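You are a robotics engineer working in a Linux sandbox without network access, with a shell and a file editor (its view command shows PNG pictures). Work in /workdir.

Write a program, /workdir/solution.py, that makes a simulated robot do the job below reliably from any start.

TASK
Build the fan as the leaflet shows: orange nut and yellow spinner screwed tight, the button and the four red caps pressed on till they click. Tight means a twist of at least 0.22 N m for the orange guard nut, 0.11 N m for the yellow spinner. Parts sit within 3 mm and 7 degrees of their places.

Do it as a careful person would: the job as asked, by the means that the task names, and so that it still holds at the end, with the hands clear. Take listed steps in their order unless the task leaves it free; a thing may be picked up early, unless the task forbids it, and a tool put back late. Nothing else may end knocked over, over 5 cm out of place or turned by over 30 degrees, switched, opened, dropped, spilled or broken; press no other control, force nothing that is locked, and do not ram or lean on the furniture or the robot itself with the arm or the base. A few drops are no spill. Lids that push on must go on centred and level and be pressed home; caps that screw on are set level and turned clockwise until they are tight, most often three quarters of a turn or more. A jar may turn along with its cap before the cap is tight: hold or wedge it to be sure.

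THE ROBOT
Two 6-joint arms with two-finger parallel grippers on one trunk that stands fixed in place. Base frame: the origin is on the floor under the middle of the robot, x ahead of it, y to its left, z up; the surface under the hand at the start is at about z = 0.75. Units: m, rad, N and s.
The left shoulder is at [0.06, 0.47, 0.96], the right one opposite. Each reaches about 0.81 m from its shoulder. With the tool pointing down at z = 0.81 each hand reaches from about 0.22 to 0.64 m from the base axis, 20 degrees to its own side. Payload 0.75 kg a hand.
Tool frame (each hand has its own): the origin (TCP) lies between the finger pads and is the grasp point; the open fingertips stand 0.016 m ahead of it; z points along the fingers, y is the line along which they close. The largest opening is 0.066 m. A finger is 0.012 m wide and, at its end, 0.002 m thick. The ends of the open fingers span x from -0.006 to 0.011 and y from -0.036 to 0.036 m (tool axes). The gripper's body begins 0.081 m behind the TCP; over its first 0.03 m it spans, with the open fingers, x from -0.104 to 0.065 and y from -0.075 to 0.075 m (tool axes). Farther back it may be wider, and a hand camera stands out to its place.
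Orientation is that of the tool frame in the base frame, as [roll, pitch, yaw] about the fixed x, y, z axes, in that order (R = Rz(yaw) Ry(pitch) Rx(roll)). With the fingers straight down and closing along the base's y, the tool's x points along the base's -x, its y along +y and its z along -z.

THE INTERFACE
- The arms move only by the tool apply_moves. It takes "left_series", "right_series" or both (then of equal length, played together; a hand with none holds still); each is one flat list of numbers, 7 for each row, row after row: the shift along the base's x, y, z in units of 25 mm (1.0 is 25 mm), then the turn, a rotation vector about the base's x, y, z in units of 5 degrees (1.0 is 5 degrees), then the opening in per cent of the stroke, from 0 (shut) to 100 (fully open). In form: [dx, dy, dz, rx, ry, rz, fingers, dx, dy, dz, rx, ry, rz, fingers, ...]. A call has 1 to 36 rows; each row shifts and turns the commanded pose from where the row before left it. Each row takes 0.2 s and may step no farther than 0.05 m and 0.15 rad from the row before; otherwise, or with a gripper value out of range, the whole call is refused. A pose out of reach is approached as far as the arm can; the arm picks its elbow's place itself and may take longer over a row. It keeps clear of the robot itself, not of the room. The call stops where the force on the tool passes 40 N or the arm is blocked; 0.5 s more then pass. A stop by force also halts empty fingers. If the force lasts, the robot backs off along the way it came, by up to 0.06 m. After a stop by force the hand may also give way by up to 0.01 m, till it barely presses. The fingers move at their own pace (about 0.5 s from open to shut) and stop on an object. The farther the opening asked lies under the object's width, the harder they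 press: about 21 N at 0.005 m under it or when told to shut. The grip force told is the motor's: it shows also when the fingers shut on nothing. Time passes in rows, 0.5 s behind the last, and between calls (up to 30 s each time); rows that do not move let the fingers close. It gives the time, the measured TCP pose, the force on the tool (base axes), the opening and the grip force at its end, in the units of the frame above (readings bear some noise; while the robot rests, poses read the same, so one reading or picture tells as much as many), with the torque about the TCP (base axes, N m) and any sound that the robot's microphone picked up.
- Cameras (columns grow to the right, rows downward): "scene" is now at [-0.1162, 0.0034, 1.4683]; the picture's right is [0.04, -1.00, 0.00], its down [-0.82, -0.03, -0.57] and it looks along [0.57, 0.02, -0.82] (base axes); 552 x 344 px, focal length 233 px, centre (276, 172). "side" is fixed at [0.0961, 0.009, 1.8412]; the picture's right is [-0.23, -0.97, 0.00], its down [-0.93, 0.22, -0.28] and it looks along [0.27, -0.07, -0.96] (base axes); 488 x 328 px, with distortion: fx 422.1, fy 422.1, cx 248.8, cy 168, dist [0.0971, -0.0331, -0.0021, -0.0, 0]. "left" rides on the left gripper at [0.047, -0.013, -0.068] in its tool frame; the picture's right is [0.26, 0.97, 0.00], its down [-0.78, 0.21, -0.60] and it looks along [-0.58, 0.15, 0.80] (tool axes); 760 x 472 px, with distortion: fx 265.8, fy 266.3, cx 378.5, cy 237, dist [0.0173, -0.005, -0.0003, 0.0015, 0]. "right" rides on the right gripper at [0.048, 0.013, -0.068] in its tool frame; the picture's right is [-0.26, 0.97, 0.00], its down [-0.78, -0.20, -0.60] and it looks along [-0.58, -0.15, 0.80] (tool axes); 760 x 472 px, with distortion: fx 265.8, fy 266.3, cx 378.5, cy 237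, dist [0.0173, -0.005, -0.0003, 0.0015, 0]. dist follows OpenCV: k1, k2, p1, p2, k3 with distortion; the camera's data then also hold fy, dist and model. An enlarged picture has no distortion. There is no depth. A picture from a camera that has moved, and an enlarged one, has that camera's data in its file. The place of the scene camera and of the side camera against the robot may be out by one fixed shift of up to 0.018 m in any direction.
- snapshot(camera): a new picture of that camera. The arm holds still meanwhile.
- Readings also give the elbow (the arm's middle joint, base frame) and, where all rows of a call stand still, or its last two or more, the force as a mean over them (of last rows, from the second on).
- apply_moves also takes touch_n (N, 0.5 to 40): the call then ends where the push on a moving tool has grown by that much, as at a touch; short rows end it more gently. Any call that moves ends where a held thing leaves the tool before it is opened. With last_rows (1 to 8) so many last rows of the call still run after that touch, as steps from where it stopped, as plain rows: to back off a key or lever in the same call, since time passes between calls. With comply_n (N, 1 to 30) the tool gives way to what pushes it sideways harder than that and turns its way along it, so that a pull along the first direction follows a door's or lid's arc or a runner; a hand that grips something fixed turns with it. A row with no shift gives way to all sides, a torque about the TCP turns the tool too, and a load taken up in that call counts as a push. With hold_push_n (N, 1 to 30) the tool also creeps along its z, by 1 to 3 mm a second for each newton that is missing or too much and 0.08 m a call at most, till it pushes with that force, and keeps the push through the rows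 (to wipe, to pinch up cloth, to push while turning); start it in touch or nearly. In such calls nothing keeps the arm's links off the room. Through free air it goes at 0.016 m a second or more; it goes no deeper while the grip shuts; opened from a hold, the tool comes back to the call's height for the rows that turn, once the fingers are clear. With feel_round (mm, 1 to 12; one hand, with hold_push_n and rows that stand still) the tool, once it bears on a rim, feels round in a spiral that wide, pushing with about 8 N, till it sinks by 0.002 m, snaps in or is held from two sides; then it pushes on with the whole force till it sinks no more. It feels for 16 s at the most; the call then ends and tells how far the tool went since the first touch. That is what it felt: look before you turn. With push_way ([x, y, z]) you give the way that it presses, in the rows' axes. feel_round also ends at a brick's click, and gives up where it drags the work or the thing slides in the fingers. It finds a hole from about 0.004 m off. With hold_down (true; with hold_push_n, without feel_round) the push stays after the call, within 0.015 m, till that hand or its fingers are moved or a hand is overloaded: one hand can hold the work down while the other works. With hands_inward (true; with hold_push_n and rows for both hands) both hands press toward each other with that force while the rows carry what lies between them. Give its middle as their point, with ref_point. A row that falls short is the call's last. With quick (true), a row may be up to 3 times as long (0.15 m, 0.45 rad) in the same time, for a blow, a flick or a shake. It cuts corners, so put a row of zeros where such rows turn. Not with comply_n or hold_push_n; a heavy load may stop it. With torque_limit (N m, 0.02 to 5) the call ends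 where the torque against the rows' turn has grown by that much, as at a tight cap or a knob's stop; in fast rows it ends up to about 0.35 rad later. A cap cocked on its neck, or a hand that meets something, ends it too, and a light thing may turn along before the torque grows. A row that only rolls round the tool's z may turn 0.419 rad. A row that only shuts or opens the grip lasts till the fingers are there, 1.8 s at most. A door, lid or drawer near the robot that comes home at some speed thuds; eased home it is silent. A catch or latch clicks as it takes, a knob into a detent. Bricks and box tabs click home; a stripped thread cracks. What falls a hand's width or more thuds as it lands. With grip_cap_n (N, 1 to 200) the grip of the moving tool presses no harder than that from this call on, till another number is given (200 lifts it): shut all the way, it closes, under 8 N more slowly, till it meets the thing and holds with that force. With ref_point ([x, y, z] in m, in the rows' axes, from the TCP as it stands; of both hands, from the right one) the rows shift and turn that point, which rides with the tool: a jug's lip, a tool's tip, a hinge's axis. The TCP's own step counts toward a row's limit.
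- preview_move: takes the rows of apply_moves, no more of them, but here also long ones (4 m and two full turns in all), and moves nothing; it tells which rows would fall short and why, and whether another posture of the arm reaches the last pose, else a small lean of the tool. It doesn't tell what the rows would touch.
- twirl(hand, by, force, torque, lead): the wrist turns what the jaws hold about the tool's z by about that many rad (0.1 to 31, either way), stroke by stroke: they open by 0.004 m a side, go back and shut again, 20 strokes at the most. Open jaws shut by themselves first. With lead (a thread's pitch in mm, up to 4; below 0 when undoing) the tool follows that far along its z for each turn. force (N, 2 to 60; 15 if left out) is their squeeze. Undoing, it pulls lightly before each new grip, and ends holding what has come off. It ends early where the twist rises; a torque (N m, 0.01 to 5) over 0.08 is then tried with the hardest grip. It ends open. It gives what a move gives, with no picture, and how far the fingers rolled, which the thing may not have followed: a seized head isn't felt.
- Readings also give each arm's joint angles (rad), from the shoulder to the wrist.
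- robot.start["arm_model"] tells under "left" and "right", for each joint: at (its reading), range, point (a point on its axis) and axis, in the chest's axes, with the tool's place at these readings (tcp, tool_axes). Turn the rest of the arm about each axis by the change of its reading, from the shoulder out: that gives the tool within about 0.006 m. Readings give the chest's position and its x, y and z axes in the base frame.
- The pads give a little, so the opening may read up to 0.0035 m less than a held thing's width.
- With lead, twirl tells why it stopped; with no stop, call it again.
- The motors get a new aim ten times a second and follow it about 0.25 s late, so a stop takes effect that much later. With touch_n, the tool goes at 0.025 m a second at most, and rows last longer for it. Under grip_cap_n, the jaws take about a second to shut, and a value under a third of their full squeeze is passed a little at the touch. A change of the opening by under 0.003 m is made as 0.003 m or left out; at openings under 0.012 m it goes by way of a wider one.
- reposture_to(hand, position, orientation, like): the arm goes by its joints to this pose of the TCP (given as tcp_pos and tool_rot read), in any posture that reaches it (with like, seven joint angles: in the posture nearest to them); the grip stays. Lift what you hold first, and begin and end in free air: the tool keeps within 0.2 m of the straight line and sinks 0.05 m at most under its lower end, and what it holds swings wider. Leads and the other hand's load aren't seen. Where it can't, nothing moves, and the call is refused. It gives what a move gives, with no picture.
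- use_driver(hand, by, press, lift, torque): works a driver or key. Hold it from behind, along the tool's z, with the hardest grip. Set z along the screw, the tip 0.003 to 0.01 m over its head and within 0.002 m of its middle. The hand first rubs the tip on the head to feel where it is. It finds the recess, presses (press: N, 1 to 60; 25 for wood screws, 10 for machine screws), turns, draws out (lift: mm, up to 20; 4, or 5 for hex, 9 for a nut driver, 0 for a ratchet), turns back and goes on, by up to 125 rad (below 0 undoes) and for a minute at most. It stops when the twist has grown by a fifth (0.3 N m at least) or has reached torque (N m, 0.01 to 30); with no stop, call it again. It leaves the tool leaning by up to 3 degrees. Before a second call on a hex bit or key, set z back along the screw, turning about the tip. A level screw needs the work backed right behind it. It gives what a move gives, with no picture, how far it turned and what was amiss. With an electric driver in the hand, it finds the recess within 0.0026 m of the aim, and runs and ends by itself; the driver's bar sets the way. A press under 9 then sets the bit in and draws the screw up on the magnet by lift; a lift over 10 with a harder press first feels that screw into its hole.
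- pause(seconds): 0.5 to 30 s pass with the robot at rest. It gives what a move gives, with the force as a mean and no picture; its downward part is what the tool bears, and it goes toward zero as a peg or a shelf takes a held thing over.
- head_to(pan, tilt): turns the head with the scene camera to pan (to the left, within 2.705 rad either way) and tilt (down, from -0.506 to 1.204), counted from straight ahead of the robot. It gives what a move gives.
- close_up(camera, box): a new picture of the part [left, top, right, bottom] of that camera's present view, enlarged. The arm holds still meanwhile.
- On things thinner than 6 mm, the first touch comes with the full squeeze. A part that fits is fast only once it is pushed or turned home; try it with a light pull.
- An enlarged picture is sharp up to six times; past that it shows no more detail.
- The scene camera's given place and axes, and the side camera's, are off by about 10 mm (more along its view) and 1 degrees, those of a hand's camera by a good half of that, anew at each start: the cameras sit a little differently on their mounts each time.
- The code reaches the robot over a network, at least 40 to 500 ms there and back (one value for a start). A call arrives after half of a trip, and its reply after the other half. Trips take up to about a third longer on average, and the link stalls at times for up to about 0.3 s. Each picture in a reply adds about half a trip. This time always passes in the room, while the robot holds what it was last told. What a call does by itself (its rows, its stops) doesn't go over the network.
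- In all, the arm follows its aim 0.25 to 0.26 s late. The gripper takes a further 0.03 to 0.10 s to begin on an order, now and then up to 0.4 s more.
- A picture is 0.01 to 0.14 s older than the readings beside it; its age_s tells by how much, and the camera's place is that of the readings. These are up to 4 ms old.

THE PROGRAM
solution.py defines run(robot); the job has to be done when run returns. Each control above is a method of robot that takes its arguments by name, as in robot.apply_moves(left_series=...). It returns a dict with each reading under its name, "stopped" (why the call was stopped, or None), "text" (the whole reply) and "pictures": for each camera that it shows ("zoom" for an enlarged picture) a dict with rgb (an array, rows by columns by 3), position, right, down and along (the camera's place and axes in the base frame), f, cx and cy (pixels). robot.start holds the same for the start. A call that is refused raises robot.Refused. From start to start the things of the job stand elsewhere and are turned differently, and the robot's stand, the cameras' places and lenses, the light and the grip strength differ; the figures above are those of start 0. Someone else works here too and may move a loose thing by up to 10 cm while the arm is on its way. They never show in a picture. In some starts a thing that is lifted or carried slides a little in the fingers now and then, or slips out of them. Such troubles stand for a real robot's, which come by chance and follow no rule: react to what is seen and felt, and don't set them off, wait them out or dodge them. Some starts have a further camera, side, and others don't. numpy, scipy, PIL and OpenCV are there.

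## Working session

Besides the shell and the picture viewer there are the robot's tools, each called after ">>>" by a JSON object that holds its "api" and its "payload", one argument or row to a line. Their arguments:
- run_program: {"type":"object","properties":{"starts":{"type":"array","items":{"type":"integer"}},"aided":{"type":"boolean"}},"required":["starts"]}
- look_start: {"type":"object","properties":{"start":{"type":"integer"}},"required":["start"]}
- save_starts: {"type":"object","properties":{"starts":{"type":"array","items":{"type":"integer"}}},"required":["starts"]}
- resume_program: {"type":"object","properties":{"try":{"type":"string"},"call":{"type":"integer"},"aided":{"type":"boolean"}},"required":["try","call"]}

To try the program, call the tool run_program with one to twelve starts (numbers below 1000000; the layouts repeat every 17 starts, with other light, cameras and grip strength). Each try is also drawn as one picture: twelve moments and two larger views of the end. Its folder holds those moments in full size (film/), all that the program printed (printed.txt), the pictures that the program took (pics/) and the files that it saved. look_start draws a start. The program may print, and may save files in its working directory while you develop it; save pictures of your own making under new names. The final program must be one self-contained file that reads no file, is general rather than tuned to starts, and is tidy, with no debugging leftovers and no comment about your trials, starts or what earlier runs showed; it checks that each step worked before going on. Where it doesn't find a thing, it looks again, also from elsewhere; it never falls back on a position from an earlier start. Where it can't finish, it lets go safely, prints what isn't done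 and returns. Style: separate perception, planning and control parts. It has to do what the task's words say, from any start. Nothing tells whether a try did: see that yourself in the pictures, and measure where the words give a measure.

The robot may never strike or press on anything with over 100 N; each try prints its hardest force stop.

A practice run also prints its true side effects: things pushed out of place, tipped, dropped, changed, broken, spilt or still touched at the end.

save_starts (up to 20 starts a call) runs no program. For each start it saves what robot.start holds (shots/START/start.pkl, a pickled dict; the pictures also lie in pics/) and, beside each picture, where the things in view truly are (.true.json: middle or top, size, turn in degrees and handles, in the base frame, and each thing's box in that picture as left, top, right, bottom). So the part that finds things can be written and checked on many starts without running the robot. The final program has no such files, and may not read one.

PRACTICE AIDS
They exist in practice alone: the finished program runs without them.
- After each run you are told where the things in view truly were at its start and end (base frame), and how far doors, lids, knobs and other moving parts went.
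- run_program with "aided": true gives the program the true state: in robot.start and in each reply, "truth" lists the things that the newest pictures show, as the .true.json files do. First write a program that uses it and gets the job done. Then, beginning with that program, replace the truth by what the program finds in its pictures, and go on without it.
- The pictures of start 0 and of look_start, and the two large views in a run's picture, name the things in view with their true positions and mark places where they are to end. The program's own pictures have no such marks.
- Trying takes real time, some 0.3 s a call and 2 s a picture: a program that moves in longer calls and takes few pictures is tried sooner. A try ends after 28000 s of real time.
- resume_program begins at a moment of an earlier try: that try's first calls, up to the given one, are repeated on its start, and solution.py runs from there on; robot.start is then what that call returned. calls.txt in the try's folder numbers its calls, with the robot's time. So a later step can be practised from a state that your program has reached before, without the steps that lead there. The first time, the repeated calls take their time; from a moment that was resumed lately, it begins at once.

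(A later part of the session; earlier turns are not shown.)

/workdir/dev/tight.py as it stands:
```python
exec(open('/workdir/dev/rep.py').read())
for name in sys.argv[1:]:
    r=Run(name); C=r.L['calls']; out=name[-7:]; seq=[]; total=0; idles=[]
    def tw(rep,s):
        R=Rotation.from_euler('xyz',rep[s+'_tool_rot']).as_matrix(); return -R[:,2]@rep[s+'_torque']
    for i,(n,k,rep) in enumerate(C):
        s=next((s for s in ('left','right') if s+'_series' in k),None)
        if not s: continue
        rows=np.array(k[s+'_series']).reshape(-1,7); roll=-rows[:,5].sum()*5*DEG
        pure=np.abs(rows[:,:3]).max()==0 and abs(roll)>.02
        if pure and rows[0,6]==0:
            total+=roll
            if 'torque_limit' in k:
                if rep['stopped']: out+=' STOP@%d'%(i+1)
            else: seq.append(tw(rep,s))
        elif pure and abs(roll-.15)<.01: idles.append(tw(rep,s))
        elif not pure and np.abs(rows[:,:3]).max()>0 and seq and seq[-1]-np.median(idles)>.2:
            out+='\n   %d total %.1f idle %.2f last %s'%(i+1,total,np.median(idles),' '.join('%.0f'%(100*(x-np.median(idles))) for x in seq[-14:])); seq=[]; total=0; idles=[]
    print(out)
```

>>> {"api": "run_program", "payload": {
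  "starts": [47,48,49,50,51,52,53,54,55,56,57,58],
  "aided": true
}}

```text
start 47: the program ran to its end; ended at 1441 s after 937 calls; force stops 0; side effects: none; picture: runs/068_start47/film.png
truly, at the start (base frame, m): fan foot with motor middle [0.456, 0.161, 0.835], turned -90.0 degrees; rear guard middle [0.5, 0.46, 0.785], turned -90.0 degrees; blue propeller middle [0.37, 0.315, 0.771], turned -90.0 degrees; front guard middle [0.52, -0.147, 0.785], turned 100.0 degrees; black push button middle [0.301, -0.046, 0.766], turned 148.0 degrees; orange guard nut middle [0.558, 0.009, 0.764], turned 4.0 degrees; yellow spinner middle [0.298, 0.194, 0.768], turned 65.0 degrees; red guard cap middle [0.431, -0.013, 0.766], turned 4.0 degrees; red guard cap middle [0.379, -0.075, 0.766], turned -42.0 degrees; red guard cap middle [0.365, -0.186, 0.766], turned -137.0 degrees; red guard cap middle [0.333, -0.271, 0.759], turned -74.0 degrees; fan parts board middle [0.445, 0.16, 0.754], turned -90.0 degrees; desk fan leaflet middle [0.744, 0.151, 0.883], turned -92.0 degrees
truly, at the end (base frame, m): fan foot with motor middle [0.316, -0.014, 0.835], turned -137.0 degrees; rear guard middle [0.335, -0.036, 0.879], turned 133.0 degrees; blue propeller middle [0.335, -0.036, 0.888], turned -46.0 degrees; front guard middle [0.335, -0.036, 0.922], turned 133.0 degrees; black push button middle [0.268, 0.036, 0.786], turned -131.0 degrees; orange guard nut middle [0.335, -0.036, 0.862], turned -119.0 degrees; yellow spinner middle [0.335, -0.036, 0.913], turned 129.0 degrees; red guard cap middle [0.236, -0.032, 0.906], turned 76.0 degrees; red guard cap middle [0.434, -0.039, 0.908], turned -177.0 degrees; red guard cap middle [0.339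, 0.063, 0.906], turned -170.0 degrees; red guard cap middle [0.331, -0.135, 0.908], turned -15.0 degrees; clothes peg jaw middle [0.5, -0.529, 0.86], turned to -0.0 degrees (shut 0.0, open 18.0); clothes peg middle [0.511, -0.529, 0.86], turned -89.0 degrees; clothes peg middle [0.499, -0.618, 0.86], turned -85.0 degrees; clothes peg jaw middle [0.538, -0.529, 0.86], turned to -0.0 degrees (shut 0.0, open 18.0); clothes peg middle [0.549, -0.529, 0.86], turned -92.0 degrees
truly, parts that move: clothes peg jaw turns from 0 (shut) to 18 (open) degrees: -0 at the start, -0 to -0 on the way, -0 at the end; clothes peg jaw turns from 0 (shut) to 18 (open) degrees: -0 at the start, -0 to -0 on the way, -0 at the end; clothes peg jaw turns from 0 (shut) to 18 (open) degrees: -0 at the start, -0 to -0 on the way, -0 at the end; clothes peg jaw turns from 0 (shut) to 18 (open) degrees: -0 at the start, -0 to -0 on the way, -0 at the end; tumble dryer water tank slides from 0 (shut) to 200 (open) mm: 0 at the start, 0 to 0 on the way, 0 at the end; clothes peg jaw turns from 0 (shut) to 18 (open) degrees: -0 at the start, -0 to -0 on the way, -0 at the end
66 Setback: the button is not where it was.
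720 Setback: the front guard is not on its seat.
937 The fan is built.
calls 937 cpu 149 wall 1462

start 48: the program ran to its end; ended at 1155 s after 813 calls; force stops 0; side effects: none; picture: runs/068_start48/film.png
truly, at the start (base frame, m): fan foot with motor middle [0.455, 0.111, 0.835], turned -90.0 degrees; rear guard middle [0.498, 0.49, 0.785], turned -170.0 degrees; blue propeller middle [0.453, 0.288, 0.771], turned -164.0 degrees; front guard middle [0.534, -0.271, 0.784], turned -152.0 degrees; black push button middle [0.417, -0.074, 0.766], turned 16.0 degrees; orange guard nut middle [0.582, -0.105, 0.764], turned -153.0 degrees; yellow spinner middle [0.353, -0.067, 0.768], turned 25.0 degrees; red guard cap middle [0.299, -0.149, 0.766], turned 30.0 degrees; red guard cap middle [0.477, -0.12, 0.766], turned -101.0 degrees; red guard cap middle [0.512, -0.111, 0.766], turned 91.0 degrees; red guard cap middle [0.329, -0.263, 0.766], turned -45.0 degrees; clothes peg middle [0.499, -0.756, 0.86], turned -90.0 degrees; clothes peg middle [0.499, -0.668, 0.86], turned -85.0 degrees; clothes peg jaw middle [0.532, -0.665, 0.86], turned to -0.0 degrees (shut 0.0, open 18.0); clothes peg jaw middle [0.5, -0.579, 0.86], turned to -0.0 degrees (shut 0.0, open 18.0); clothes peg middle [0.543, -0.665, 0.86], turned -93.0 degrees
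truly, at the end (base frame, m): fan foot with motor middle [0.336, 0.117, 0.835], turned -134.0 degrees; rear guard middle [0.357, 0.096, 0.88], turned 136.0 degrees; blue propeller middle [0.357, 0.096, 0.888], turned 159.0 degrees; front guard middle [0.357, 0.096, 0.922], turned -44.0 degrees; black push button middle [0.284, 0.165, 0.788], turned 102.0 degrees; orange guard nut middle [0.357, 0.096, 0.862], turned -105.0 degrees; yellow spinner middle [0.357, 0.096, 0.913], turned -34.0 degrees; red guard cap middle [0.456, 0.098, 0.908], turned -59.0 degrees; red guard cap middle [0.355, 0.195, 0.908], turned -160.0 degrees; red guard cap middle [0.358, -0.003, 0.908], turned 152.0 degrees; red guard cap middle [0.258, 0.094, 0.908], turned 107.0 degrees; clothes peg jaw middle [0.5, -0.579, 0.86], turned to -0.0 degrees (shut 0.0, open 18.0); clothes peg middle [0.511, -0.579, 0.86], turned -89.0 degrees; clothes peg jaw middle [0.539, -0.579, 0.86], turned to -0.0 degrees (shut 0.0, open 18.0); clothes peg middle [0.499, -0.668, 0.86], turned -85.0 degrees; clothes peg middle [0.549, -0.579, 0.86], turned -92.0 degrees
truly, parts that move: clothes peg jaw turns from 0 (shut) to 18 (open) degrees: -0 at the start, -0 to -0 on the way, -0 at the end; clothes peg jaw turns from 0 (shut) to 18 (open) degrees: -0 at the start, -0 to -0 on the way, -0 at the end; clothes peg jaw turns from 0 (shut) to 18 (open) degrees: -0 at the start, -0 to -0 on the way, -0 at the end; clothes peg jaw turns from 0 (shut) to 18 (open) degrees: -0 at the start, -0 to -0 on the way, -0 at the end; tumble dryer water tank slides from 0 (shut) to 200 (open) mm: 0 at the start, 0 to 0 on the way, 0 at the end; clothes peg jaw turns from 0 (shut) to 18 (open) degrees: -0 at the start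, -0 to -0 on the way, -0 at the end; clothes peg jaw turns from 0 (shut) to 18 (open) degrees: -0 at the start, -0 to -0 on the way, -0 at the end
813 The fan is built.
calls 813 cpu 137 wall 1328

start 49: the program ran to its end; ended at 1060 s after 755 calls; force stops 0; side effects: none; picture: runs/068_start49/film.png
truly, at the start (base frame, m): fan foot with motor middle [0.456, 0.061, 0.835], turned -90.0 degrees; rear guard middle [0.5, 0.405, 0.785], turned 176.0 degrees; blue propeller middle [0.37, 0.215, 0.771], turned -90.0 degrees; front guard middle [0.53, -0.258, 0.785], turned 14.0 degrees; black push button middle [0.295, -0.254, 0.766], turned 145.0 degrees; orange guard nut middle [0.569, -0.093, 0.764], turned -20.0 degrees; yellow spinner middle [0.359, -0.057, 0.768], turned 53.0 degrees; red guard cap middle [0.292, 0.078, 0.766], turned 100.0 degrees; red guard cap middle [0.336, -0.349, 0.759], turned -91.0 degrees; red guard cap middle [0.377, -0.197, 0.766], turned 92.0 degrees; red guard cap middle [0.376, -0.281, 0.766], turned -18.0 degrees; fan parts board middle [0.445, 0.06, 0.754], turned -90.0 degrees; clothes peg jaw middle [0.5, -0.629, 0.86], turned to -0.0 degrees (shut 0.0, open 18.0); clothes peg middle [0.511, -0.629, 0.86], turned -89.0 degrees; clothes peg jaw middle [0.538, -0.629, 0.86], turned to -0.0 degrees (shut 0.0, open 18.0); clothes peg middle [0.549, -0.629, 0.86], turned -92.0 degrees
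truly, at the end (base frame, m): fan foot with motor middle [0.337, -0.064, 0.834], turned -101.0 degrees; rear guard middle [0.365, -0.071, 0.879], turned 168.0 degrees; blue propeller middle [0.365, -0.07, 0.888], turned 136.0 degrees; front guard middle [0.364, -0.071, 0.922], turned -12.0 degrees; black push button middle [0.268, -0.052, 0.786], turned 46.0 degrees; orange guard nut middle [0.365, -0.071, 0.862], turned 6.0 degrees; yellow spinner middle [0.364, -0.071, 0.913], turned 42.0 degrees; red guard cap middle [0.447, -0.016, 0.908], turned -100.0 degrees; red guard cap middle [0.419, -0.154, 0.908], turned 4.0 degrees; red guard cap middle [0.31, 0.012, 0.906], turned -21.0 degrees; red guard cap middle [0.282, -0.126, 0.906], turned 1.0 degrees; clothes peg jaw middle [0.5, -0.629, 0.86], turned to -0.0 degrees (shut 0.0, open 18.0); clothes peg middle [0.511, -0.629, 0.86], turned -89.0 degrees; clothes peg jaw middle [0.538, -0.629, 0.86], turned to -0.0 degrees (shut 0.0, open 18.0); clothes peg middle [0.549, -0.629, 0.86], turned -92.0 degrees; clothes peg jaw middle [0.583, -0.63, 0.86], turned to -0.0 degrees (shut 0.0, open 18.0)
truly, parts that move: clothes peg jaw turns from 0 (shut) to 18 (open) degrees: -0 at the start, -0 to -0 on the way, -0 at the end; clothes peg jaw turns from 0 (shut) to 18 (open) degrees: -0 at the start, -0 to -0 on the way, -0 at the end; clothes peg jaw turns from 0 (shut) to 18 (open) degrees: -0 at the start, -0 to -0 on the way, -0 at the end; clothes peg jaw turns from 0 (shut) to 18 (open) degrees: -0 at the start, -0 to -0 on the way, -0 at the end; clothes peg jaw turns from 0 (shut) to 18 (open) degrees: -0 at the start, -0 to -0 on the way, -0 at the end; clothes peg jaw turns from 0 (shut) to 18 (open)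 degrees: -0 at the start, -0 to -0 on the way, -0 at the end; tumble dryer water tank slides from 0 (shut) to 200 (open) mm: 0 at the start, 0 to 0 on the way, 0 at the end
556 Setback: the right arm stopped: stopped in row 3 (right hand): the held thing left the tool; the commanded pose is now the measured one.
755 The fan is built.
calls 755 cpu 130 wall 1238

start 50: the program ran to its end; ended at 1321 s after 814 calls; force stops 0; side effects: none; picture: runs/068_start50/film.png
truly, at the start (base frame, m): fan foot with motor middle [0.456, 0.011, 0.835], turned -90.0 degrees; rear guard middle [0.5, 0.31, 0.785], turned -90.0 degrees; blue propeller middle [0.37, 0.165, 0.771], turned -90.0 degrees; front guard middle [0.539, -0.327, 0.785], turned -7.0 degrees; black push button middle [0.328, -0.014, 0.766], turned 74.0 degrees; orange guard nut middle [0.607, -0.137, 0.763], turned 80.0 degrees; yellow spinner middle [0.35, -0.153, 0.768], turned 159.0 degrees; red guard cap middle [0.313, 0.028, 0.766], turned 91.0 degrees; red guard cap middle [0.387, -0.426, 0.759], turned 113.0 degrees; red guard cap middle [0.376, -0.272, 0.766], turned -94.0 degrees; red guard cap middle [0.306, -0.22, 0.766], turned -36.0 degrees; fan parts board middle [0.445, 0.01, 0.754], turned -90.0 degrees; clothes peg jaw middle [0.5, -0.679, 0.86], turned to -0.0 degrees (shut 0.0, open 18.0); clothes peg middle [0.511, -0.679, 0.86], turned -89.0 degrees
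truly, at the end (base frame, m): fan foot with motor middle [0.33, -0.041, 0.834], turned -112.0 degrees; rear guard middle [0.356, -0.052, 0.879], turned -113.0 degrees; blue propeller middle [0.356, -0.052, 0.888], turned -54.0 degrees; front guard middle [0.356, -0.052, 0.922], turned 67.0 degrees; black push button middle [0.265, -0.015, 0.786], turned 66.0 degrees; orange guard nut middle [0.356, -0.053, 0.862], turned 77.0 degrees; yellow spinner middle [0.355, -0.053, 0.913], turned -30.0 degrees; red guard cap middle [0.318, 0.039, 0.906], turned 92.0 degrees; red guard cap middle [0.392, -0.144, 0.908], turned -136.0 degrees; red guard cap middle [0.263, -0.09, 0.906], turned -98.0 degrees; red guard cap middle [0.447, -0.015, 0.908], turned -132.0 degrees; clothes peg jaw middle [0.5, -0.679, 0.86], turned to -0.0 degrees (shut 0.0, open 18.0); clothes peg middle [0.511, -0.679, 0.86], turned -89.0 degrees; clothes peg jaw middle [0.538, -0.679, 0.86], turned to -0.0 degrees (shut 0.0, open 18.0); clothes peg middle [0.549, -0.679, 0.86], turned -92.0 degrees; clothes peg middle [0.499, -0.768, 0.86], turned -85.0 degrees
truly, parts that move: clothes peg jaw turns from 0 (shut) to 18 (open) degrees: -0 at the start, -0 to -0 on the way, -0 at the end; clothes peg jaw turns from 0 (shut) to 18 (open) degrees: -0 at the start, -0 to -0 on the way, -0 at the end; clothes peg jaw turns from 0 (shut) to 18 (open) degrees: -0 at the start, -0 to -0 on the way, -0 at the end; clothes peg jaw turns from 0 (shut) to 18 (open) degrees: -0 at the start, -0 to -0 on the way, -0 at the end; tumble dryer water tank slides from 0 (shut) to 200 (open) mm: 0 at the start, 0 to 0 on the way, 0 at the end
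814 The fan is built.
calls 814 cpu 155 wall 1416

start 51: the program ran to its end; ended at 1202 s after 851 calls; force stops 0; side effects: none; picture: runs/068_start51/film.png
truly, at the start (base frame, m): fan foot with motor middle [0.523, -0.029, 0.835], turned -69.0 degrees; rear guard middle [0.5, 0.31, 0.785], turned -90.0 degrees; blue propeller middle [0.37, 0.165, 0.771], turned -90.0 degrees; front guard middle [0.471, -0.379, 0.785], turned -17.0 degrees; black push button middle [0.455, -0.199, 0.766], turned 150.0 degrees; orange guard nut middle [0.57, -0.19, 0.764], turned 85.0 degrees; yellow spinner middle [0.291, -0.168, 0.768], turned 87.0 degrees; red guard cap middle [0.275, -0.148, 0.758], turned 86.0 degrees; red guard cap middle [0.311, -0.371, 0.766], turned 111.0 degrees; red guard cap middle [0.39, -0.234, 0.766], turned 35.0 degrees; red guard cap middle [0.314, -0.29, 0.766], turned 68.0 degrees; fan parts board middle [0.445, 0.01, 0.754], turned -90.0 degrees; clothes peg jaw middle [0.5, -0.679, 0.86], turned to -0.0 degrees (shut 0.0, open 18.0); clothes peg middle [0.511, -0.679, 0.86], turned -89.0 degrees; desk fan leaflet middle [0.766, 0.008, 0.883], turned -95.0 degrees; clothes peg jaw middle [0.538, -0.679, 0.86], turned to -0.0 degrees (shut 0.0, open 18.0)
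truly, at the end (base frame, m): fan foot with motor middle [0.337, -0.022, 0.835], turned -118.0 degrees; rear guard middle [0.362, -0.037, 0.879], turned -118.0 degrees; blue propeller middle [0.362, -0.036, 0.888], turned -65.0 degrees; front guard middle [0.361, -0.037, 0.922], turned -28.0 degrees; black push button middle [0.275, 0.01, 0.786], turned -134.0 degrees; orange guard nut middle [0.362, -0.037, 0.862], turned 102.0 degrees; yellow spinner middle [0.361, -0.036, 0.913], turned 71.0 degrees; red guard cap middle [0.333, 0.058, 0.906], turned 100.0 degrees; red guard cap middle [0.456, -0.008, 0.908], turned -67.0 degrees; red guard cap middle [0.266, -0.065, 0.906], turned 52.0 degrees; red guard cap middle [0.39, -0.132, 0.908], turned 142.0 degrees; clothes peg jaw middle [0.5, -0.679, 0.86], turned to -0.0 degrees (shut 0.0, open 18.0); clothes peg middle [0.511, -0.679, 0.86], turned -89.0 degrees; clothes peg jaw middle [0.538, -0.679, 0.86], turned to -0.0 degrees (shut 0.0, open 18.0); clothes peg middle [0.549, -0.679, 0.86], turned -92.0 degrees; clothes peg jaw middle [0.488, -0.769, 0.86], turned to -0.0 degrees (shut 0.0, open 18.0)
truly, parts that move: clothes peg jaw turns from 0 (shut) to 18 (open) degrees: -0 at the start, -0 to -0 on the way, -0 at the end; clothes peg jaw turns from 0 (shut) to 18 (open) degrees: -0 at the start, -0 to -0 on the way, -0 at the end; clothes peg jaw turns from 0 (shut) to 18 (open) degrees: -0 at the start, -0 to -0 on the way, -0 at the end; tumble dryer water tank slides from 0 (shut) to 200 (open) mm: 0 at the start, 0 to 0 on the way, 0 at the end; clothes peg jaw turns from 0 (shut) to 18 (open) degrees: -0 at the start, -0 to -0 on the way, -0 at the end; clothes peg jaw turns from 0 (shut) to 18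 (open) degrees: -0 at the start, -0 to -0 on the way, -0 at the end
441 Setback: the fingers shut to 0 mm on the propeller.
851 The fan is built.
calls 851 cpu 175 wall 1454

start 52: the program ran to its end; ended at 1209 s after 785 calls; force stops 0; side effects: none; picture: runs/068_start52/film.png
truly, at the start (base frame, m): fan foot with motor middle [0.571, 0.133, 0.835], turned 93.0 degrees; rear guard middle [0.55, 0.46, 0.785], turned -90.0 degrees; blue propeller middle [0.42, 0.315, 0.771], turned -90.0 degrees; front guard middle [0.55, -0.14, 0.785], turned -90.0 degrees; black push button middle [0.343, 0.2, 0.766], turned 128.0 degrees; orange guard nut middle [0.585, 0.018, 0.764], turned 38.0 degrees; yellow spinner middle [0.343, -0.16, 0.768], turned -38.0 degrees; red guard cap middle [0.319, -0.048, 0.758], turned 94.0 degrees; red guard cap middle [0.474, -0.284, 0.759], turned 68.0 degrees; red guard cap middle [0.378, -0.098, 0.766], turned -32.0 degrees; red guard cap middle [0.418, -0.171, 0.766], turned -108.0 degrees; fan parts board middle [0.495, 0.16, 0.754], turned -90.0 degrees; clothes peg middle [0.599, -0.529, 0.86], turned -92.0 degrees
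truly, at the end (base frame, m): fan foot with motor middle [0.427, 0.082, 0.835], turned 57.0 degrees; rear guard middle [0.404, 0.099, 0.88], turned -123.0 degrees; blue propeller middle [0.403, 0.099, 0.888], turned -125.0 degrees; front guard middle [0.403, 0.099, 0.922], turned -33.0 degrees; black push button middle [0.487, 0.045, 0.788], turned 165.0 degrees; orange guard nut middle [0.403, 0.099, 0.862], turned 2.0 degrees; yellow spinner middle [0.403, 0.099, 0.913], turned 4.0 degrees; red guard cap middle [0.5, 0.12, 0.908], turned -127.0 degrees; red guard cap middle [0.307, 0.078, 0.908], turned -99.0 degrees; red guard cap middle [0.383, 0.196, 0.908], turned -96.0 degrees; red guard cap middle [0.424, 0.003, 0.908], turned -139.0 degrees; clothes peg jaw middle [0.55, -0.529, 0.86], turned to -0.0 degrees (shut 0.0, open 18.0); clothes peg middle [0.561, -0.529, 0.86], turned -89.0 degrees; clothes peg middle [0.549, -0.618, 0.86], turned -85.0 degrees; clothes peg jaw middle [0.588, -0.529, 0.86], turned to -0.0 degrees (shut 0.0, open 18.0); clothes peg middle [0.599, -0.529, 0.86], turned -92.0 degrees
truly, parts that move: clothes peg jaw turns from 0 (shut) to 18 (open) degrees: -0 at the start, -0 to -0 on the way, -0 at the end; tumble dryer water tank slides from 0 (shut) to 200 (open) mm: 0 at the start, 0 to 0 on the way, 0 at the end; clothes peg jaw turns from 0 (shut) to 18 (open) degrees: -0 at the start, -0 to -0 on the way, -0 at the end; clothes peg jaw turns from 0 (shut) to 18 (open) degrees: -0 at the start, -0 to -0 on the way, -0 at the end; clothes peg jaw turns from 0 (shut) to 18 (open) degrees: -0 at the start, -0 to -0 on the way, -0 at the end; clothes peg jaw turns from 0 (shut) to 18 (open) degrees: -0 at the start, -0 to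 -0 on the way, -0 at the end; clothes peg jaw turns from 0 (shut) to 18 (open) degrees: -0 at the start, -0 to -0 on the way, -0 at the end; clothes peg jaw turns from 0 (shut) to 18 (open) degrees: -0 at the start, -0 to -0 on the way, -0 at the end
785 The fan is built.
calls 785 cpu 136 wall 1372

start 53: the program ran to its end; ended at 1397 s after 904 calls; force stops 0; side effects: none; picture: runs/068_start53/film.png
truly, at the start (base frame, m): fan foot with motor middle [0.505, 0.162, 0.835], turned -90.0 degrees; rear guard middle [0.55, 0.46, 0.785], turned -90.0 degrees; blue propeller middle [0.42, 0.315, 0.771], turned -90.0 degrees; front guard middle [0.573, -0.183, 0.785], turned 72.0 degrees; black push button middle [0.328, -0.122, 0.762], turned -11.0 degrees; orange guard nut middle [0.554, -0.015, 0.764], turned 88.0 degrees; yellow spinner middle [0.451, -0.019, 0.768], turned 38.0 degrees; red guard cap middle [0.368, 0.051, 0.766], turned 97.0 degrees; red guard cap middle [0.354, -0.255, 0.759], turned -13.0 degrees; red guard cap middle [0.422, -0.144, 0.766], turned 178.0 degrees; red guard cap middle [0.428, -0.237, 0.766], turned -65.0 degrees; fan parts board middle [0.495, 0.16, 0.754], turned -90.0 degrees; desk fan leaflet middle [0.797, 0.177, 0.883], turned -81.0 degrees
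truly, at the end (base frame, m): fan foot with motor middle [0.373, -0.042, 0.834], turned -117.0 degrees; rear guard middle [0.398, -0.056, 0.879], turned -117.0 degrees; blue propeller middle [0.398, -0.056, 0.888], turned 101.0 degrees; front guard middle [0.397, -0.055, 0.922], turned 63.0 degrees; black push button middle [0.31, -0.012, 0.786], turned 82.0 degrees; orange guard nut middle [0.398, -0.056, 0.862], turned 109.0 degrees; yellow spinner middle [0.397, -0.056, 0.913], turned -34.0 degrees; red guard cap middle [0.367, 0.039, 0.906], turned 85.0 degrees; red guard cap middle [0.303, -0.085, 0.906], turned 7.0 degrees; red guard cap middle [0.492, -0.025, 0.908], turned 57.0 degrees; red guard cap middle [0.427, -0.15, 0.908], turned 119.0 degrees; clothes peg jaw middle [0.55, -0.529, 0.86], turned to -0.0 degrees (shut 0.0, open 18.0); clothes peg middle [0.561, -0.529, 0.86], turned -89.0 degrees; clothes peg middle [0.549, -0.618, 0.86], turned -85.0 degrees; clothes peg jaw middle [0.589, -0.529, 0.86], turned to -0.0 degrees (shut 0.0, open 18.0); clothes peg middle [0.599, -0.529, 0.86], turned -92.0 degrees
truly, parts that move: clothes peg jaw turns from 0 (shut) to 18 (open) degrees: -0 at the start, -0 to -0 on the way, -0 at the end; clothes peg jaw turns from 0 (shut) to 18 (open) degrees: -0 at the start, -0 to -0 on the way, -0 at the end; clothes peg jaw turns from 0 (shut) to 18 (open) degrees: -0 at the start, -0 to -0 on the way, -0 at the end; clothes peg jaw turns from 0 (shut) to 18 (open) degrees: -0 at the start, -0 to -0 on the way, -0 at the end; tumble dryer water tank slides from 0 (shut) to 200 (open) mm: 0 at the start, 0 to 0 on the way, 0 at the end
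904 The fan is built.
calls 904 cpu 177 wall 1520

start 54: the program ran to its end; ended at 1297 s after 897 calls; force stops 0; side effects: none; picture: runs/068_start54/film.png
truly, at the start (base frame, m): fan foot with motor middle [0.504, 0.065, 0.835], turned -90.0 degrees; rear guard middle [0.548, 0.363, 0.785], turned -90.0 degrees; blue propeller middle [0.418, 0.218, 0.771], turned -90.0 degrees; front guard middle [0.572, -0.278, 0.785], turned 94.0 degrees; black push button middle [0.355, 0.096, 0.766], turned -53.0 degrees; orange guard nut middle [0.626, -0.086, 0.764], turned -125.0 degrees; yellow spinner middle [0.375, -0.058, 0.768], turned -64.0 degrees; red guard cap middle [0.329, -0.35, 0.759], turned -158.0 degrees; red guard cap middle [0.355, -0.191, 0.766], turned -153.0 degrees; red guard cap middle [0.441, -0.319, 0.766], turned 178.0 degrees; red guard cap middle [0.398, -0.313, 0.766], turned 8.0 degrees; fan parts board middle [0.494, 0.063, 0.754], turned -90.0 degrees
truly, at the end (base frame, m): fan foot with motor middle [0.374, -0.031, 0.835], turned -129.0 degrees; rear guard middle [0.396, -0.049, 0.879], turned 141.0 degrees; blue propeller middle [0.396, -0.05, 0.888], turned -41.0 degrees; front guard middle [0.395, -0.049, 0.922], turned 51.0 degrees; black push button middle [0.319, 0.012, 0.786], turned -161.0 degrees; orange guard nut middle [0.396, -0.05, 0.862], turned 152.0 degrees; yellow spinner middle [0.395, -0.05, 0.913], turned 130.0 degrees; red guard cap middle [0.494, -0.039, 0.908], turned 12.0 degrees; red guard cap middle [0.385, 0.05, 0.906], turned -137.0 degrees; red guard cap middle [0.297, -0.059, 0.906], turned 170.0 degrees; red guard cap middle [0.405, -0.147, 0.908], turned 74.0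 degrees; clothes peg jaw middle [0.55, -0.629, 0.86], turned to -0.0 degrees (shut 0.0, open 18.0); clothes peg middle [0.561, -0.629, 0.86], turned -89.0 degrees; clothes peg jaw middle [0.588, -0.629, 0.86], turned to -0.0 degrees (shut 0.0, open 18.0); clothes peg middle [0.599, -0.629, 0.86], turned -92.0 degrees; clothes peg jaw middle [0.582, -0.715, 0.86], turned to -0.0 degrees (shut 0.0, open 18.0)
truly, parts that move: clothes peg jaw turns from 0 (shut) to 18 (open) degrees: -0 at the start, -0 to -0 on the way, -0 at the end; clothes peg jaw turns from 0 (shut) to 18 (open) degrees: -0 at the start, -0 to -0 on the way, -0 at the end; clothes peg jaw turns from 0 (shut) to 18 (open) degrees: -0 at the start, -0 to -0 on the way, -0 at the end; clothes peg jaw turns from 0 (shut) to 18 (open) degrees: -0 at the start, -0 to -0 on the way, -0 at the end; clothes peg jaw turns from 0 (shut) to 18 (open) degrees: -0 at the start, -0 to -0 on the way, -0 at the end; tumble dryer water tank slides from 0 (shut) to 200 (open) mm: 0 at the start, 0 to 0 on the way, 0 at the end; clothes peg jaw turns from 0 (shut) to 18 (open) degrees: -0 at the start, -0 to -0 on the way, -0 at the end
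607 Setback: the front guard is not on its seat.
649 Setback: the front guard is not on its seat.
689 Setback: the front guard is not on its seat.
897 The fan is built.
calls 897 cpu 126 wall 1365

start 55: the program ran to its end; ended at 1173 s after 815 calls; force stops 0; side effects: none; picture: runs/068_start55/film.png
truly, at the start (base frame, m): fan foot with motor middle [0.537, 0.087, 0.835], turned 96.0 degrees; rear guard middle [0.496, 0.5, 0.785], turned -175.0 degrees; blue propeller middle [0.37, 0.265, 0.771], turned -90.0 degrees; front guard middle [0.51, -0.21, 0.785], turned 144.0 degrees; black push button middle [0.282, -0.082, 0.763], turned 0.0 degrees; orange guard nut middle [0.543, -0.03, 0.764], turned -18.0 degrees; yellow spinner middle [0.306, 0.034, 0.768], turned 176.0 degrees; red guard cap middle [0.359, 0.158, 0.766], turned -150.0 degrees; red guard cap middle [0.306, -0.304, 0.758], turned -12.0 degrees; red guard cap middle [0.324, -0.145, 0.766], turned -147.0 degrees; red guard cap middle [0.35, -0.323, 0.759], turned -161.0 degrees; fan parts board middle [0.445, 0.11, 0.754], turned -90.0 degrees; clothes peg jaw middle [0.5, -0.579, 0.86], turned to -0.0 degrees (shut 0.0, open 18.0); clothes peg middle [0.511, -0.579, 0.86], turned -89.0 degrees
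truly, at the end (base frame, m): fan foot with motor middle [0.38, 0.066, 0.835], turned 67.0 degrees; rear guard middle [0.354, 0.078, 0.88], turned 67.0 degrees; blue propeller middle [0.354, 0.078, 0.888], turned -135.0 degrees; front guard middle [0.354, 0.078, 0.922], turned 67.0 degrees; black push button middle [0.446, 0.039, 0.788], turned 32.0 degrees; orange guard nut middle [0.354, 0.078, 0.862], turned -25.0 degrees; yellow spinner middle [0.354, 0.078, 0.913], turned -129.0 degrees; red guard cap middle [0.446, 0.115, 0.908], turned -82.0 degrees; red guard cap middle [0.262, 0.041, 0.908], turned 179.0 degrees; red guard cap middle [0.317, 0.17, 0.908], turned -178.0 degrees; red guard cap middle [0.391, -0.014, 0.908], turned 136.0 degrees; clothes peg jaw middle [0.5, -0.579, 0.86], turned to -0.0 degrees (shut 0.0, open 18.0); clothes peg middle [0.511, -0.579, 0.86], turned -89.0 degrees; clothes peg jaw middle [0.488, -0.669, 0.86], turned to -0.0 degrees (shut 0.0, open 18.0); clothes peg jaw middle [0.538, -0.579, 0.86], turned to -0.0 degrees (shut 0.0, open 18.0); clothes peg middle [0.499, -0.668, 0.86], turned -85.0 degrees
truly, parts that move: clothes peg jaw turns from 0 (shut) to 18 (open) degrees: -0 at the start, -0 to -0 on the way, -0 at the end; clothes peg jaw turns from 0 (shut) to 18 (open) degrees: -0 at the start, -0 to -0 on the way, -0 at the end; clothes peg jaw turns from 0 (shut) to 18 (open) degrees: -0 at the start, -0 to -0 on the way, -0 at the end; clothes peg jaw turns from 0 (shut) to 18 (open) degrees: -0 at the start, -0 to -0 on the way, -0 at the end; clothes peg jaw turns from 0 (shut) to 18 (open) degrees: -0 at the start, -0 to -0 on the way, -0 at the end; clothes peg jaw turns from 0 (shut) to 18 (open) degrees: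 -0 at the start, -0 to -0 on the way, -0 at the end; tumble dryer water tank slides from 0 (shut) to 200 (open) mm: 0 at the start, 0 to 0 on the way, 0 at the end
815 The fan is built.
calls 815 cpu 166 wall 1439

start 56: the program ran to its end; ended at 1441 s after 875 calls; force stops 0; side effects: none; picture: runs/068_start56/film.png
truly, at the start (base frame, m): fan foot with motor middle [0.53, 0.046, 0.835], turned -88.0 degrees; rear guard middle [0.6, 0.36, 0.785], turned -90.0 degrees; blue propeller middle [0.47, 0.215, 0.771], turned -90.0 degrees; front guard middle [0.6, -0.24, 0.785], turned -90.0 degrees; black push button middle [0.412, -0.086, 0.766], turned 163.0 degrees; orange guard nut middle [0.67, -0.108, 0.764], turned 105.0 degrees; yellow spinner middle [0.572, -0.115, 0.768], turned -73.0 degrees; red guard cap middle [0.396, -0.299, 0.766], turned 127.0 degrees; red guard cap middle [0.439, -0.306, 0.766], turned 59.0 degrees; red guard cap middle [0.486, -0.261, 0.766], turned -147.0 degrees; red guard cap middle [0.474, -0.204, 0.766], turned 80.0 degrees; fan parts board middle [0.545, 0.06, 0.754], turned -90.0 degrees
truly, at the end (base frame, m): fan foot with motor middle [0.422, -0.09, 0.834], turned -111.0 degrees; rear guard middle [0.448, -0.101, 0.879], turned -112.0 degrees; blue propeller middle [0.449, -0.101, 0.888], turned -23.0 degrees; front guard middle [0.448, -0.1, 0.922], turned -22.0 degrees; black push button middle [0.357, -0.066, 0.786], turned -151.0 degrees; orange guard nut middle [0.449, -0.101, 0.862], turned -3.0 degrees; yellow spinner middle [0.448, -0.101, 0.913], turned 35.0 degrees; red guard cap middle [0.487, -0.191, 0.908], turned -128.0 degrees; red guard cap middle [0.357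, -0.14, 0.906], turned 81.0 degrees; red guard cap middle [0.539, -0.061, 0.909], turned 128.0 degrees; red guard cap middle [0.409, -0.01, 0.906], turned 100.0 degrees; clothes peg middle [0.611, -0.629, 0.86], turned -89.0 degrees; clothes peg jaw middle [0.639, -0.629, 0.86], turned to -0.0 degrees (shut 0.0, open 18.0); clothes peg middle [0.649, -0.629, 0.86], turned -92.0 degrees; clothes peg jaw middle [0.632, -0.715, 0.86], turned to -0.0 degrees (shut 0.0, open 18.0)
truly, parts that move: clothes peg jaw turns from 0 (shut) to 18 (open) degrees: -0 at the start, -0 to -0 on the way, -0 at the end; clothes peg jaw turns from 0 (shut) to 18 (open) degrees: -0 at the start, -0 to -0 on the way, -0 at the end; clothes peg jaw turns from 0 (shut) to 18 (open) degrees: -0 at the start, -0 to -0 on the way, -0 at the end; tumble dryer water tank slides from 0 (shut) to 200 (open) mm: 0 at the start, 0 to 0 on the way, 0 at the end; clothes peg jaw turns from 0 (shut) to 18 (open) degrees: -0 at the start, -0 to -0 on the way, -0 at the end; clothes peg jaw turns from 0 (shut) to 18 (open) degrees: -0 at the start, -0 to -0 on the way, -0 at the end
875 The fan is built.
calls 875 cpu 136 wall 1411

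start 57: the program ran to its end; ended at 1182 s after 712 calls; force stops 0; side effects: none; picture: runs/068_start57/film.png
truly, at the start (base frame, m): fan foot with motor middle [0.456, -0.039, 0.835], turned -90.0 degrees; rear guard middle [0.544, 0.177, 0.785], turned 1.0 degrees; blue propeller middle [0.37, 0.115, 0.771], turned -90.0 degrees; front guard middle [0.473, -0.449, 0.785], turned -76.0 degrees; black push button middle [0.296, -0.074, 0.766], turned 90.0 degrees; orange guard nut middle [0.515, -0.185, 0.764], turned -90.0 degrees; yellow spinner middle [0.3, -0.12, 0.768], turned 160.0 degrees; red guard cap middle [0.302, -0.23, 0.766], turned -114.0 degrees; red guard cap middle [0.424, -0.306, 0.766], turned -49.0 degrees; red guard cap middle [0.306, -0.434, 0.766], turned 41.0 degrees; red guard cap middle [0.315, -0.476, 0.759], turned -70.0 degrees; fan parts board middle [0.445, -0.04, 0.754], turned -90.0 degrees; clothes peg jaw middle [0.5, -0.729, 0.86], turned to -0.0 degrees (shut 0.0, open 18.0); desk fan leaflet middle [0.766, -0.06, 0.883], turned -89.0 degrees; clothes peg middle [0.511, -0.729, 0.86], turned -89.0 degrees
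truly, at the end (base frame, m): fan foot with motor middle [0.335, -0.048, 0.835], turned -134.0 degrees; rear guard middle [0.355, -0.07, 0.88], turned -134.0 degrees; blue propeller middle [0.355, -0.069, 0.888], turned 22.0 degrees; front guard middle [0.355, -0.07, 0.922], turned -44.0 degrees; black push button middle [0.283, 0.0, 0.788], turned 110.0 degrees; orange guard nut middle [0.355, -0.07, 0.862], turned -89.0 degrees; yellow spinner middle [0.355, -0.07, 0.913], turned -143.0 degrees; red guard cap middle [0.354, 0.029, 0.908], turned -116.0 degrees; red guard cap middle [0.256, -0.071, 0.908], turned -77.0 degrees; red guard cap middle [0.356, -0.169, 0.908], turned -48.0 degrees; red guard cap middle [0.454, -0.069, 0.908], turned 108.0 degrees; clothes peg jaw middle [0.5, -0.729, 0.86], turned to -0.0 degrees (shut 0.0, open 18.0); clothes peg middle [0.511, -0.729, 0.86], turned -89.0 degrees; clothes peg jaw middle [0.538, -0.729, 0.86], turned to -0.0 degrees (shut 0.0, open 18.0); clothes peg middle [0.549, -0.729, 0.86], turned -92.0 degrees; clothes peg jaw middle [0.583, -0.73, 0.86], turned to -0.0 degrees (shut 0.0, open 18.0)
truly, parts that move: clothes peg jaw turns from 0 (shut) to 18 (open) degrees: -0 at the start, -0 to -0 on the way, -0 at the end; clothes peg jaw turns from 0 (shut) to 18 (open) degrees: -0 at the start, -0 to -0 on the way, -0 at the end; clothes peg jaw turns from 0 (shut) to 18 (open) degrees: -0 at the start, -0 to -0 on the way, -0 at the end; clothes peg jaw turns from 0 (shut) to 18 (open) degrees: -0 at the start, -0 to -0 on the way, -0 at the end; tumble dryer water tank slides from 0 (shut) to 200 (open) mm: 0 at the start, 0 to 0 on the way, 0 at the end
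347 Setback: the left arm stopped: stopped in row 1 (left hand): the held thing left the tool; the commanded pose is now the measured one.
712 The fan is built.
calls 712 cpu 129 wall 1263

start 58: the program ran to its end; ended at 1263 s after 809 calls; force stops 0; side effects: none; picture: runs/068_start58/film.png
truly, at the start (base frame, m): fan foot with motor middle [0.486, 0.095, 0.835], turned 82.0 degrees; rear guard middle [0.55, 0.41, 0.785], turned -90.0 degrees; blue propeller middle [0.42, 0.265, 0.771], turned -90.0 degrees; front guard middle [0.621, -0.241, 0.784], turned -127.0 degrees; black push button middle [0.466, -0.029, 0.766], turned -123.0 degrees; orange guard nut middle [0.586, -0.041, 0.764], turned -114.0 degrees; yellow spinner middle [0.378, -0.093, 0.768], turned 105.0 degrees; red guard cap middle [0.346, -0.211, 0.766], turned -108.0 degrees; red guard cap middle [0.376, -0.31, 0.758], turned -5.0 degrees; red guard cap middle [0.47, -0.122, 0.766], turned -161.0 degrees; red guard cap middle [0.437, -0.265, 0.766], turned 79.0 degrees; fan parts board middle [0.495, 0.11, 0.754], turned -90.0 degrees; clothes peg jaw middle [0.55, -0.579, 0.86], turned to -0.0 degrees (shut 0.0, open 18.0); clothes peg middle [0.561, -0.579, 0.86], turned -89.0 degrees; clothes peg jaw middle [0.588, -0.579, 0.86], turned to -0.0 degrees (shut 0.0, open 18.0); clothes peg middle [0.599, -0.579, 0.86], turned -92.0 degrees
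truly, at the end (base frame, m): fan foot with motor middle [0.441, 0.088, 0.835], turned 28.0 degrees; rear guard middle [0.428, 0.114, 0.88], turned -152.0 degrees; blue propeller middle [0.428, 0.114, 0.888], turned -120.0 degrees; front guard middle [0.428, 0.114, 0.922], turned -152.0 degrees; black push button middle [0.475, 0.026, 0.788], turned -160.0 degrees; orange guard nut middle [0.428, 0.115, 0.862], turned -118.0 degrees; yellow spinner middle [0.428, 0.115, 0.913], turned 83.0 degrees; red guard cap middle [0.334, 0.143, 0.908], turned 24.0 degrees; red guard cap middle [0.523, 0.085, 0.908], turned -121.0 degrees; red guard cap middle [0.457, 0.209, 0.908], turned 76.0 degrees; red guard cap middle [0.399, 0.019, 0.908], turned 44.0 degrees; clothes peg jaw middle [0.55, -0.579, 0.86], turned to -0.0 degrees (shut 0.0, open 18.0); clothes peg middle [0.561, -0.579, 0.86], turned -89.0 degrees; clothes peg jaw middle [0.538, -0.669, 0.86], turned to -0.0 degrees (shut 0.0, open 18.0); clothes peg middle [0.549, -0.668, 0.86], turned -85.0 degrees; clothes peg jaw middle [0.588, -0.579, 0.86], turned to -0.0 degrees (shut 0.0, open 18.0)
truly, parts that move: clothes peg jaw turns from 0 (shut) to 18 (open) degrees: -0 at the start, -0 to -0 on the way, -0 at the end; clothes peg jaw turns from 0 (shut) to 18 (open) degrees: -0 at the start, -0 to -0 on the way, -0 at the end; clothes peg jaw turns from 0 (shut) to 18 (open) degrees: -0 at the start, -0 to -0 on the way, -0 at the end; clothes peg jaw turns from 0 (shut) to 18 (open) degrees: -0 at the start, -0 to -0 on the way, -0 at the end; clothes peg jaw turns from 0 (shut) to 18 (open) degrees: -0 at the start, -0 to -0 on the way, -0 at the end; tumble dryer water tank slides from 0 (shut) to 200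 (open) mm: 0 at the start, 0 to 0 on the way, 0 at the end; clothes peg jaw turns from 0 (shut) to 18 (open) degrees: -0 at the start, -0 to -0 on the way, -0 at the end
409 Setback: the propeller is not where it was.
809 The fan is built.
calls 809 cpu 295 wall 1525
```

```bash
cd /workdir && python dev/tight.py $(ls runs | grep ^068_) 2>&1 | tail -40; grep -E " cost |plan_station|PRINT" runs/068_start54/trace.txt | grep -v "take\|grasp\|drag " | cut -c1-200
```

```text
start47
   437 total 38.0 idle 0.10 last -8 8 16 11 24 21 22 25 27 25 30 34 40 43
   620 total 37.9 idle 0.10 last 5 1 4 -2 -1 1 6 7 17 19 19 19 20 23
start48
   381 total 43.3 idle 0.10 last 20 17 24 28 25 30 32 37 34 33 44 32 23 38
   557 total 37.6 idle 0.11 last -1 3 -2 -3 0 -1 0 5 8 19 19 22 21
start49
   366 total 37.9 idle 0.07 last 16 15 12 16 16 16 21 24 21 28 31 33 36 45
   537 total 38.8 idle 0.10 last 4 1 3 3 4 7 13 15 16 15 15 21 20 22
start50
   418 total 38.7 idle 0.11 last 21 24 22 24 29 25 33 33 8 14 20 26 43 41
   616 total 39.4 idle 0.10 last 0 0 2 9 6 6 15 17 17 15 18 24 19 25
start51
   426 total 37.8 idle 0.11 last 3 10 14 14 13 13 19 16 20 26 29 30 35 37
   634 total 37.7 idle 0.12 last 6 3 2 1 -0 2 6 7 19 19 21 24
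start52
   406 total 38.2 idle 0.10 last 17 24 19 25 29 31 33 26 30 13 29 34 36 38
   580 total 38.5 idle 0.09 last 0 3 1 4 14 11 15 17 17 16 18 19 21 22
start53
   483 total 38.2 idle 0.11 last 18 19 25 16 28 19 27 25 27 29 30 37 33 37
   679 total 38.3 idle 0.10 last 13 13 13 11 17 7 20 16 21 20 19 19 22 22
start54
   380 total 38.0 idle 0.09 last -1 4 5 16 17 15 17 22 24 33 29 31 35 46
   567 total 37.6 idle 0.08 last 3 4 4 0 5 11 12 14 13 11 12 18 20 21
start55
   392 total 38.0 idle 0.08 last 5 6 15 17 15 20 21 13 31 36 34 34 41 50
   599 total 43.2 idle 0.08 last 17 13 13 15 17 16 22 18 13 21 20 20 26 24
start56
   495 total 38.8 idle 0.10 last 16 16 13 22 20 19 27 27 26 29 30 39 22 42
   684 total 38.0 idle 0.12 last 11 10 14 9 11 14 13 14 15 15 19 19 26 25
start57
   330 total 38.6 idle 0.12 last 3 1 1 2 9 13 14 26 25 22 29 33 37 39
   505 total 37.8 idle 0.11 last 6 8 5 2 4 6 3 15 18 15 15 25 19 21
start58
   400 total 38.0 idle 0.08 last 2 4 3 3 13 15 12 18 27 26 24 28 37 37
   550 total 37.8 idle 0.08 last 3 1 2 3 0 1 16 15 12 15 18 17 21 21
  63   plan_station 
  63  -> left button [353.1  95.8 757.2] tilt 0.0 yaw 0.0 err [-1.9 -0.2 -0.3] tilt 0 tilt -8 cost 0.1 step 0  (57s)
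 100  -> right spinner [373.5 -58.4 757.3] tilt 0.1 yaw 0.0 err [-1.5 -0.4 -0.2] tilt 0 tilt 0 cost 0.5 to [ 415. -235.  757.]  (4s)
 134  -> right nut [625.7 -86.2 756.6] tilt 0.7 yaw 0.0 err [-0.2 -0.2 -0.4] tilt 0 tilt 28 cost 3.5 to [ 595. -115.  757.]  (3s)
 171  -> left foot [533.6  64.2 756.7] tilt 0.5 yaw -179.8 err [ 0.5 -0.6 -0.2] tilt 0 tilt 22 cost 0.7 to [408.  -55.7 757. ]  
 204  -> left rear guard [547.  363.5 756.9] tilt 0.0 yaw 0.2 err [-1.   0.5 -0.7] tilt 0 yaw -90.0 tilt 8 cost 0.2 step 1  
 251  -> right nut [ 593.9 -113.3  756.5] tilt 0.2 yaw -30.1 err [ 0.9 -1.2 -0.5] tilt 0 tilt 22 cost 0.9 step 2  
 385   plan_station 
 385  -> left propeller [417.6 218.  757. ] tilt 0.1 yaw -1.8 err [-1.4  0.  -0. ] tilt 0 tilt 22 cost 0.7 step 3  (6s)
 420  -> right spinner [ 415.4 -234.8  756.2] tilt 0.3 yaw -14.4 err [-1.6  0.2 -1.3] tilt 0 tilt -8 cost 0.4 step 4  
 572  -> right front guard [ 570.5 -278.1  757.9] tilt 0.2 yaw 3.4 err [-1.5 -0.   0.9] tilt 0 yaw 94.0 tilt 8 cost 0.8 step 5  
 607 PRINT Setback: the front guard is not on its seat.
 612  -> right front guard [397.5 -53.3 894.1] tilt 1.0 yaw 143.0 err [-0.9  0.   0.1] tilt 1 yaw 61.0 tilt 8 cost 1.9 step 5  
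 649 PRINT Setback: the front guard is not on its seat.
 654  -> right front guard [395.9 -43.5 893.7] tilt 1.1 yaw 137.6 err [-1.5  0.9 -0.3] tilt 1 yaw 58.0 tilt 8 cost 1.7 step 5  
 689 PRINT Setback: the front guard is not on its seat.
 694  -> right front guard [392.  -51.8 893.7] tilt 1.2 yaw 141.9 err [-1.4  0.5 -0.3] tilt 1 yaw 59.0 tilt 8 cost 1.7 step 5  
 729  -> right cap [ 440.4 -320.1  757.2] tilt 0.0 yaw 0.0 err [-1.6 -1.1  0.2] tilt 0 tilt 0 cost 0.1 step 6  
 768  -> right cap [ 397.3 -314.1  757.3] tilt 0.1 yaw -0.0 err [-1.7 -1.1  0.3] tilt 0 tilt 0 cost 0.1 step 7  
 809  -> right cap [ 327.3 -350.7  750.3] tilt 0.1 yaw -0.0 err [-1.6 -0.7  0.3] tilt 0 tilt -15 cost 1.5 step 8  
 844  -> right cap [ 353.9 -191.9  757.2] tilt 0.1 yaw -0.0 err [-1.1 -0.9  0.2] tilt 0 tilt -22 cost 6.8 step 9  
 897 PRINT The fan is built.
```

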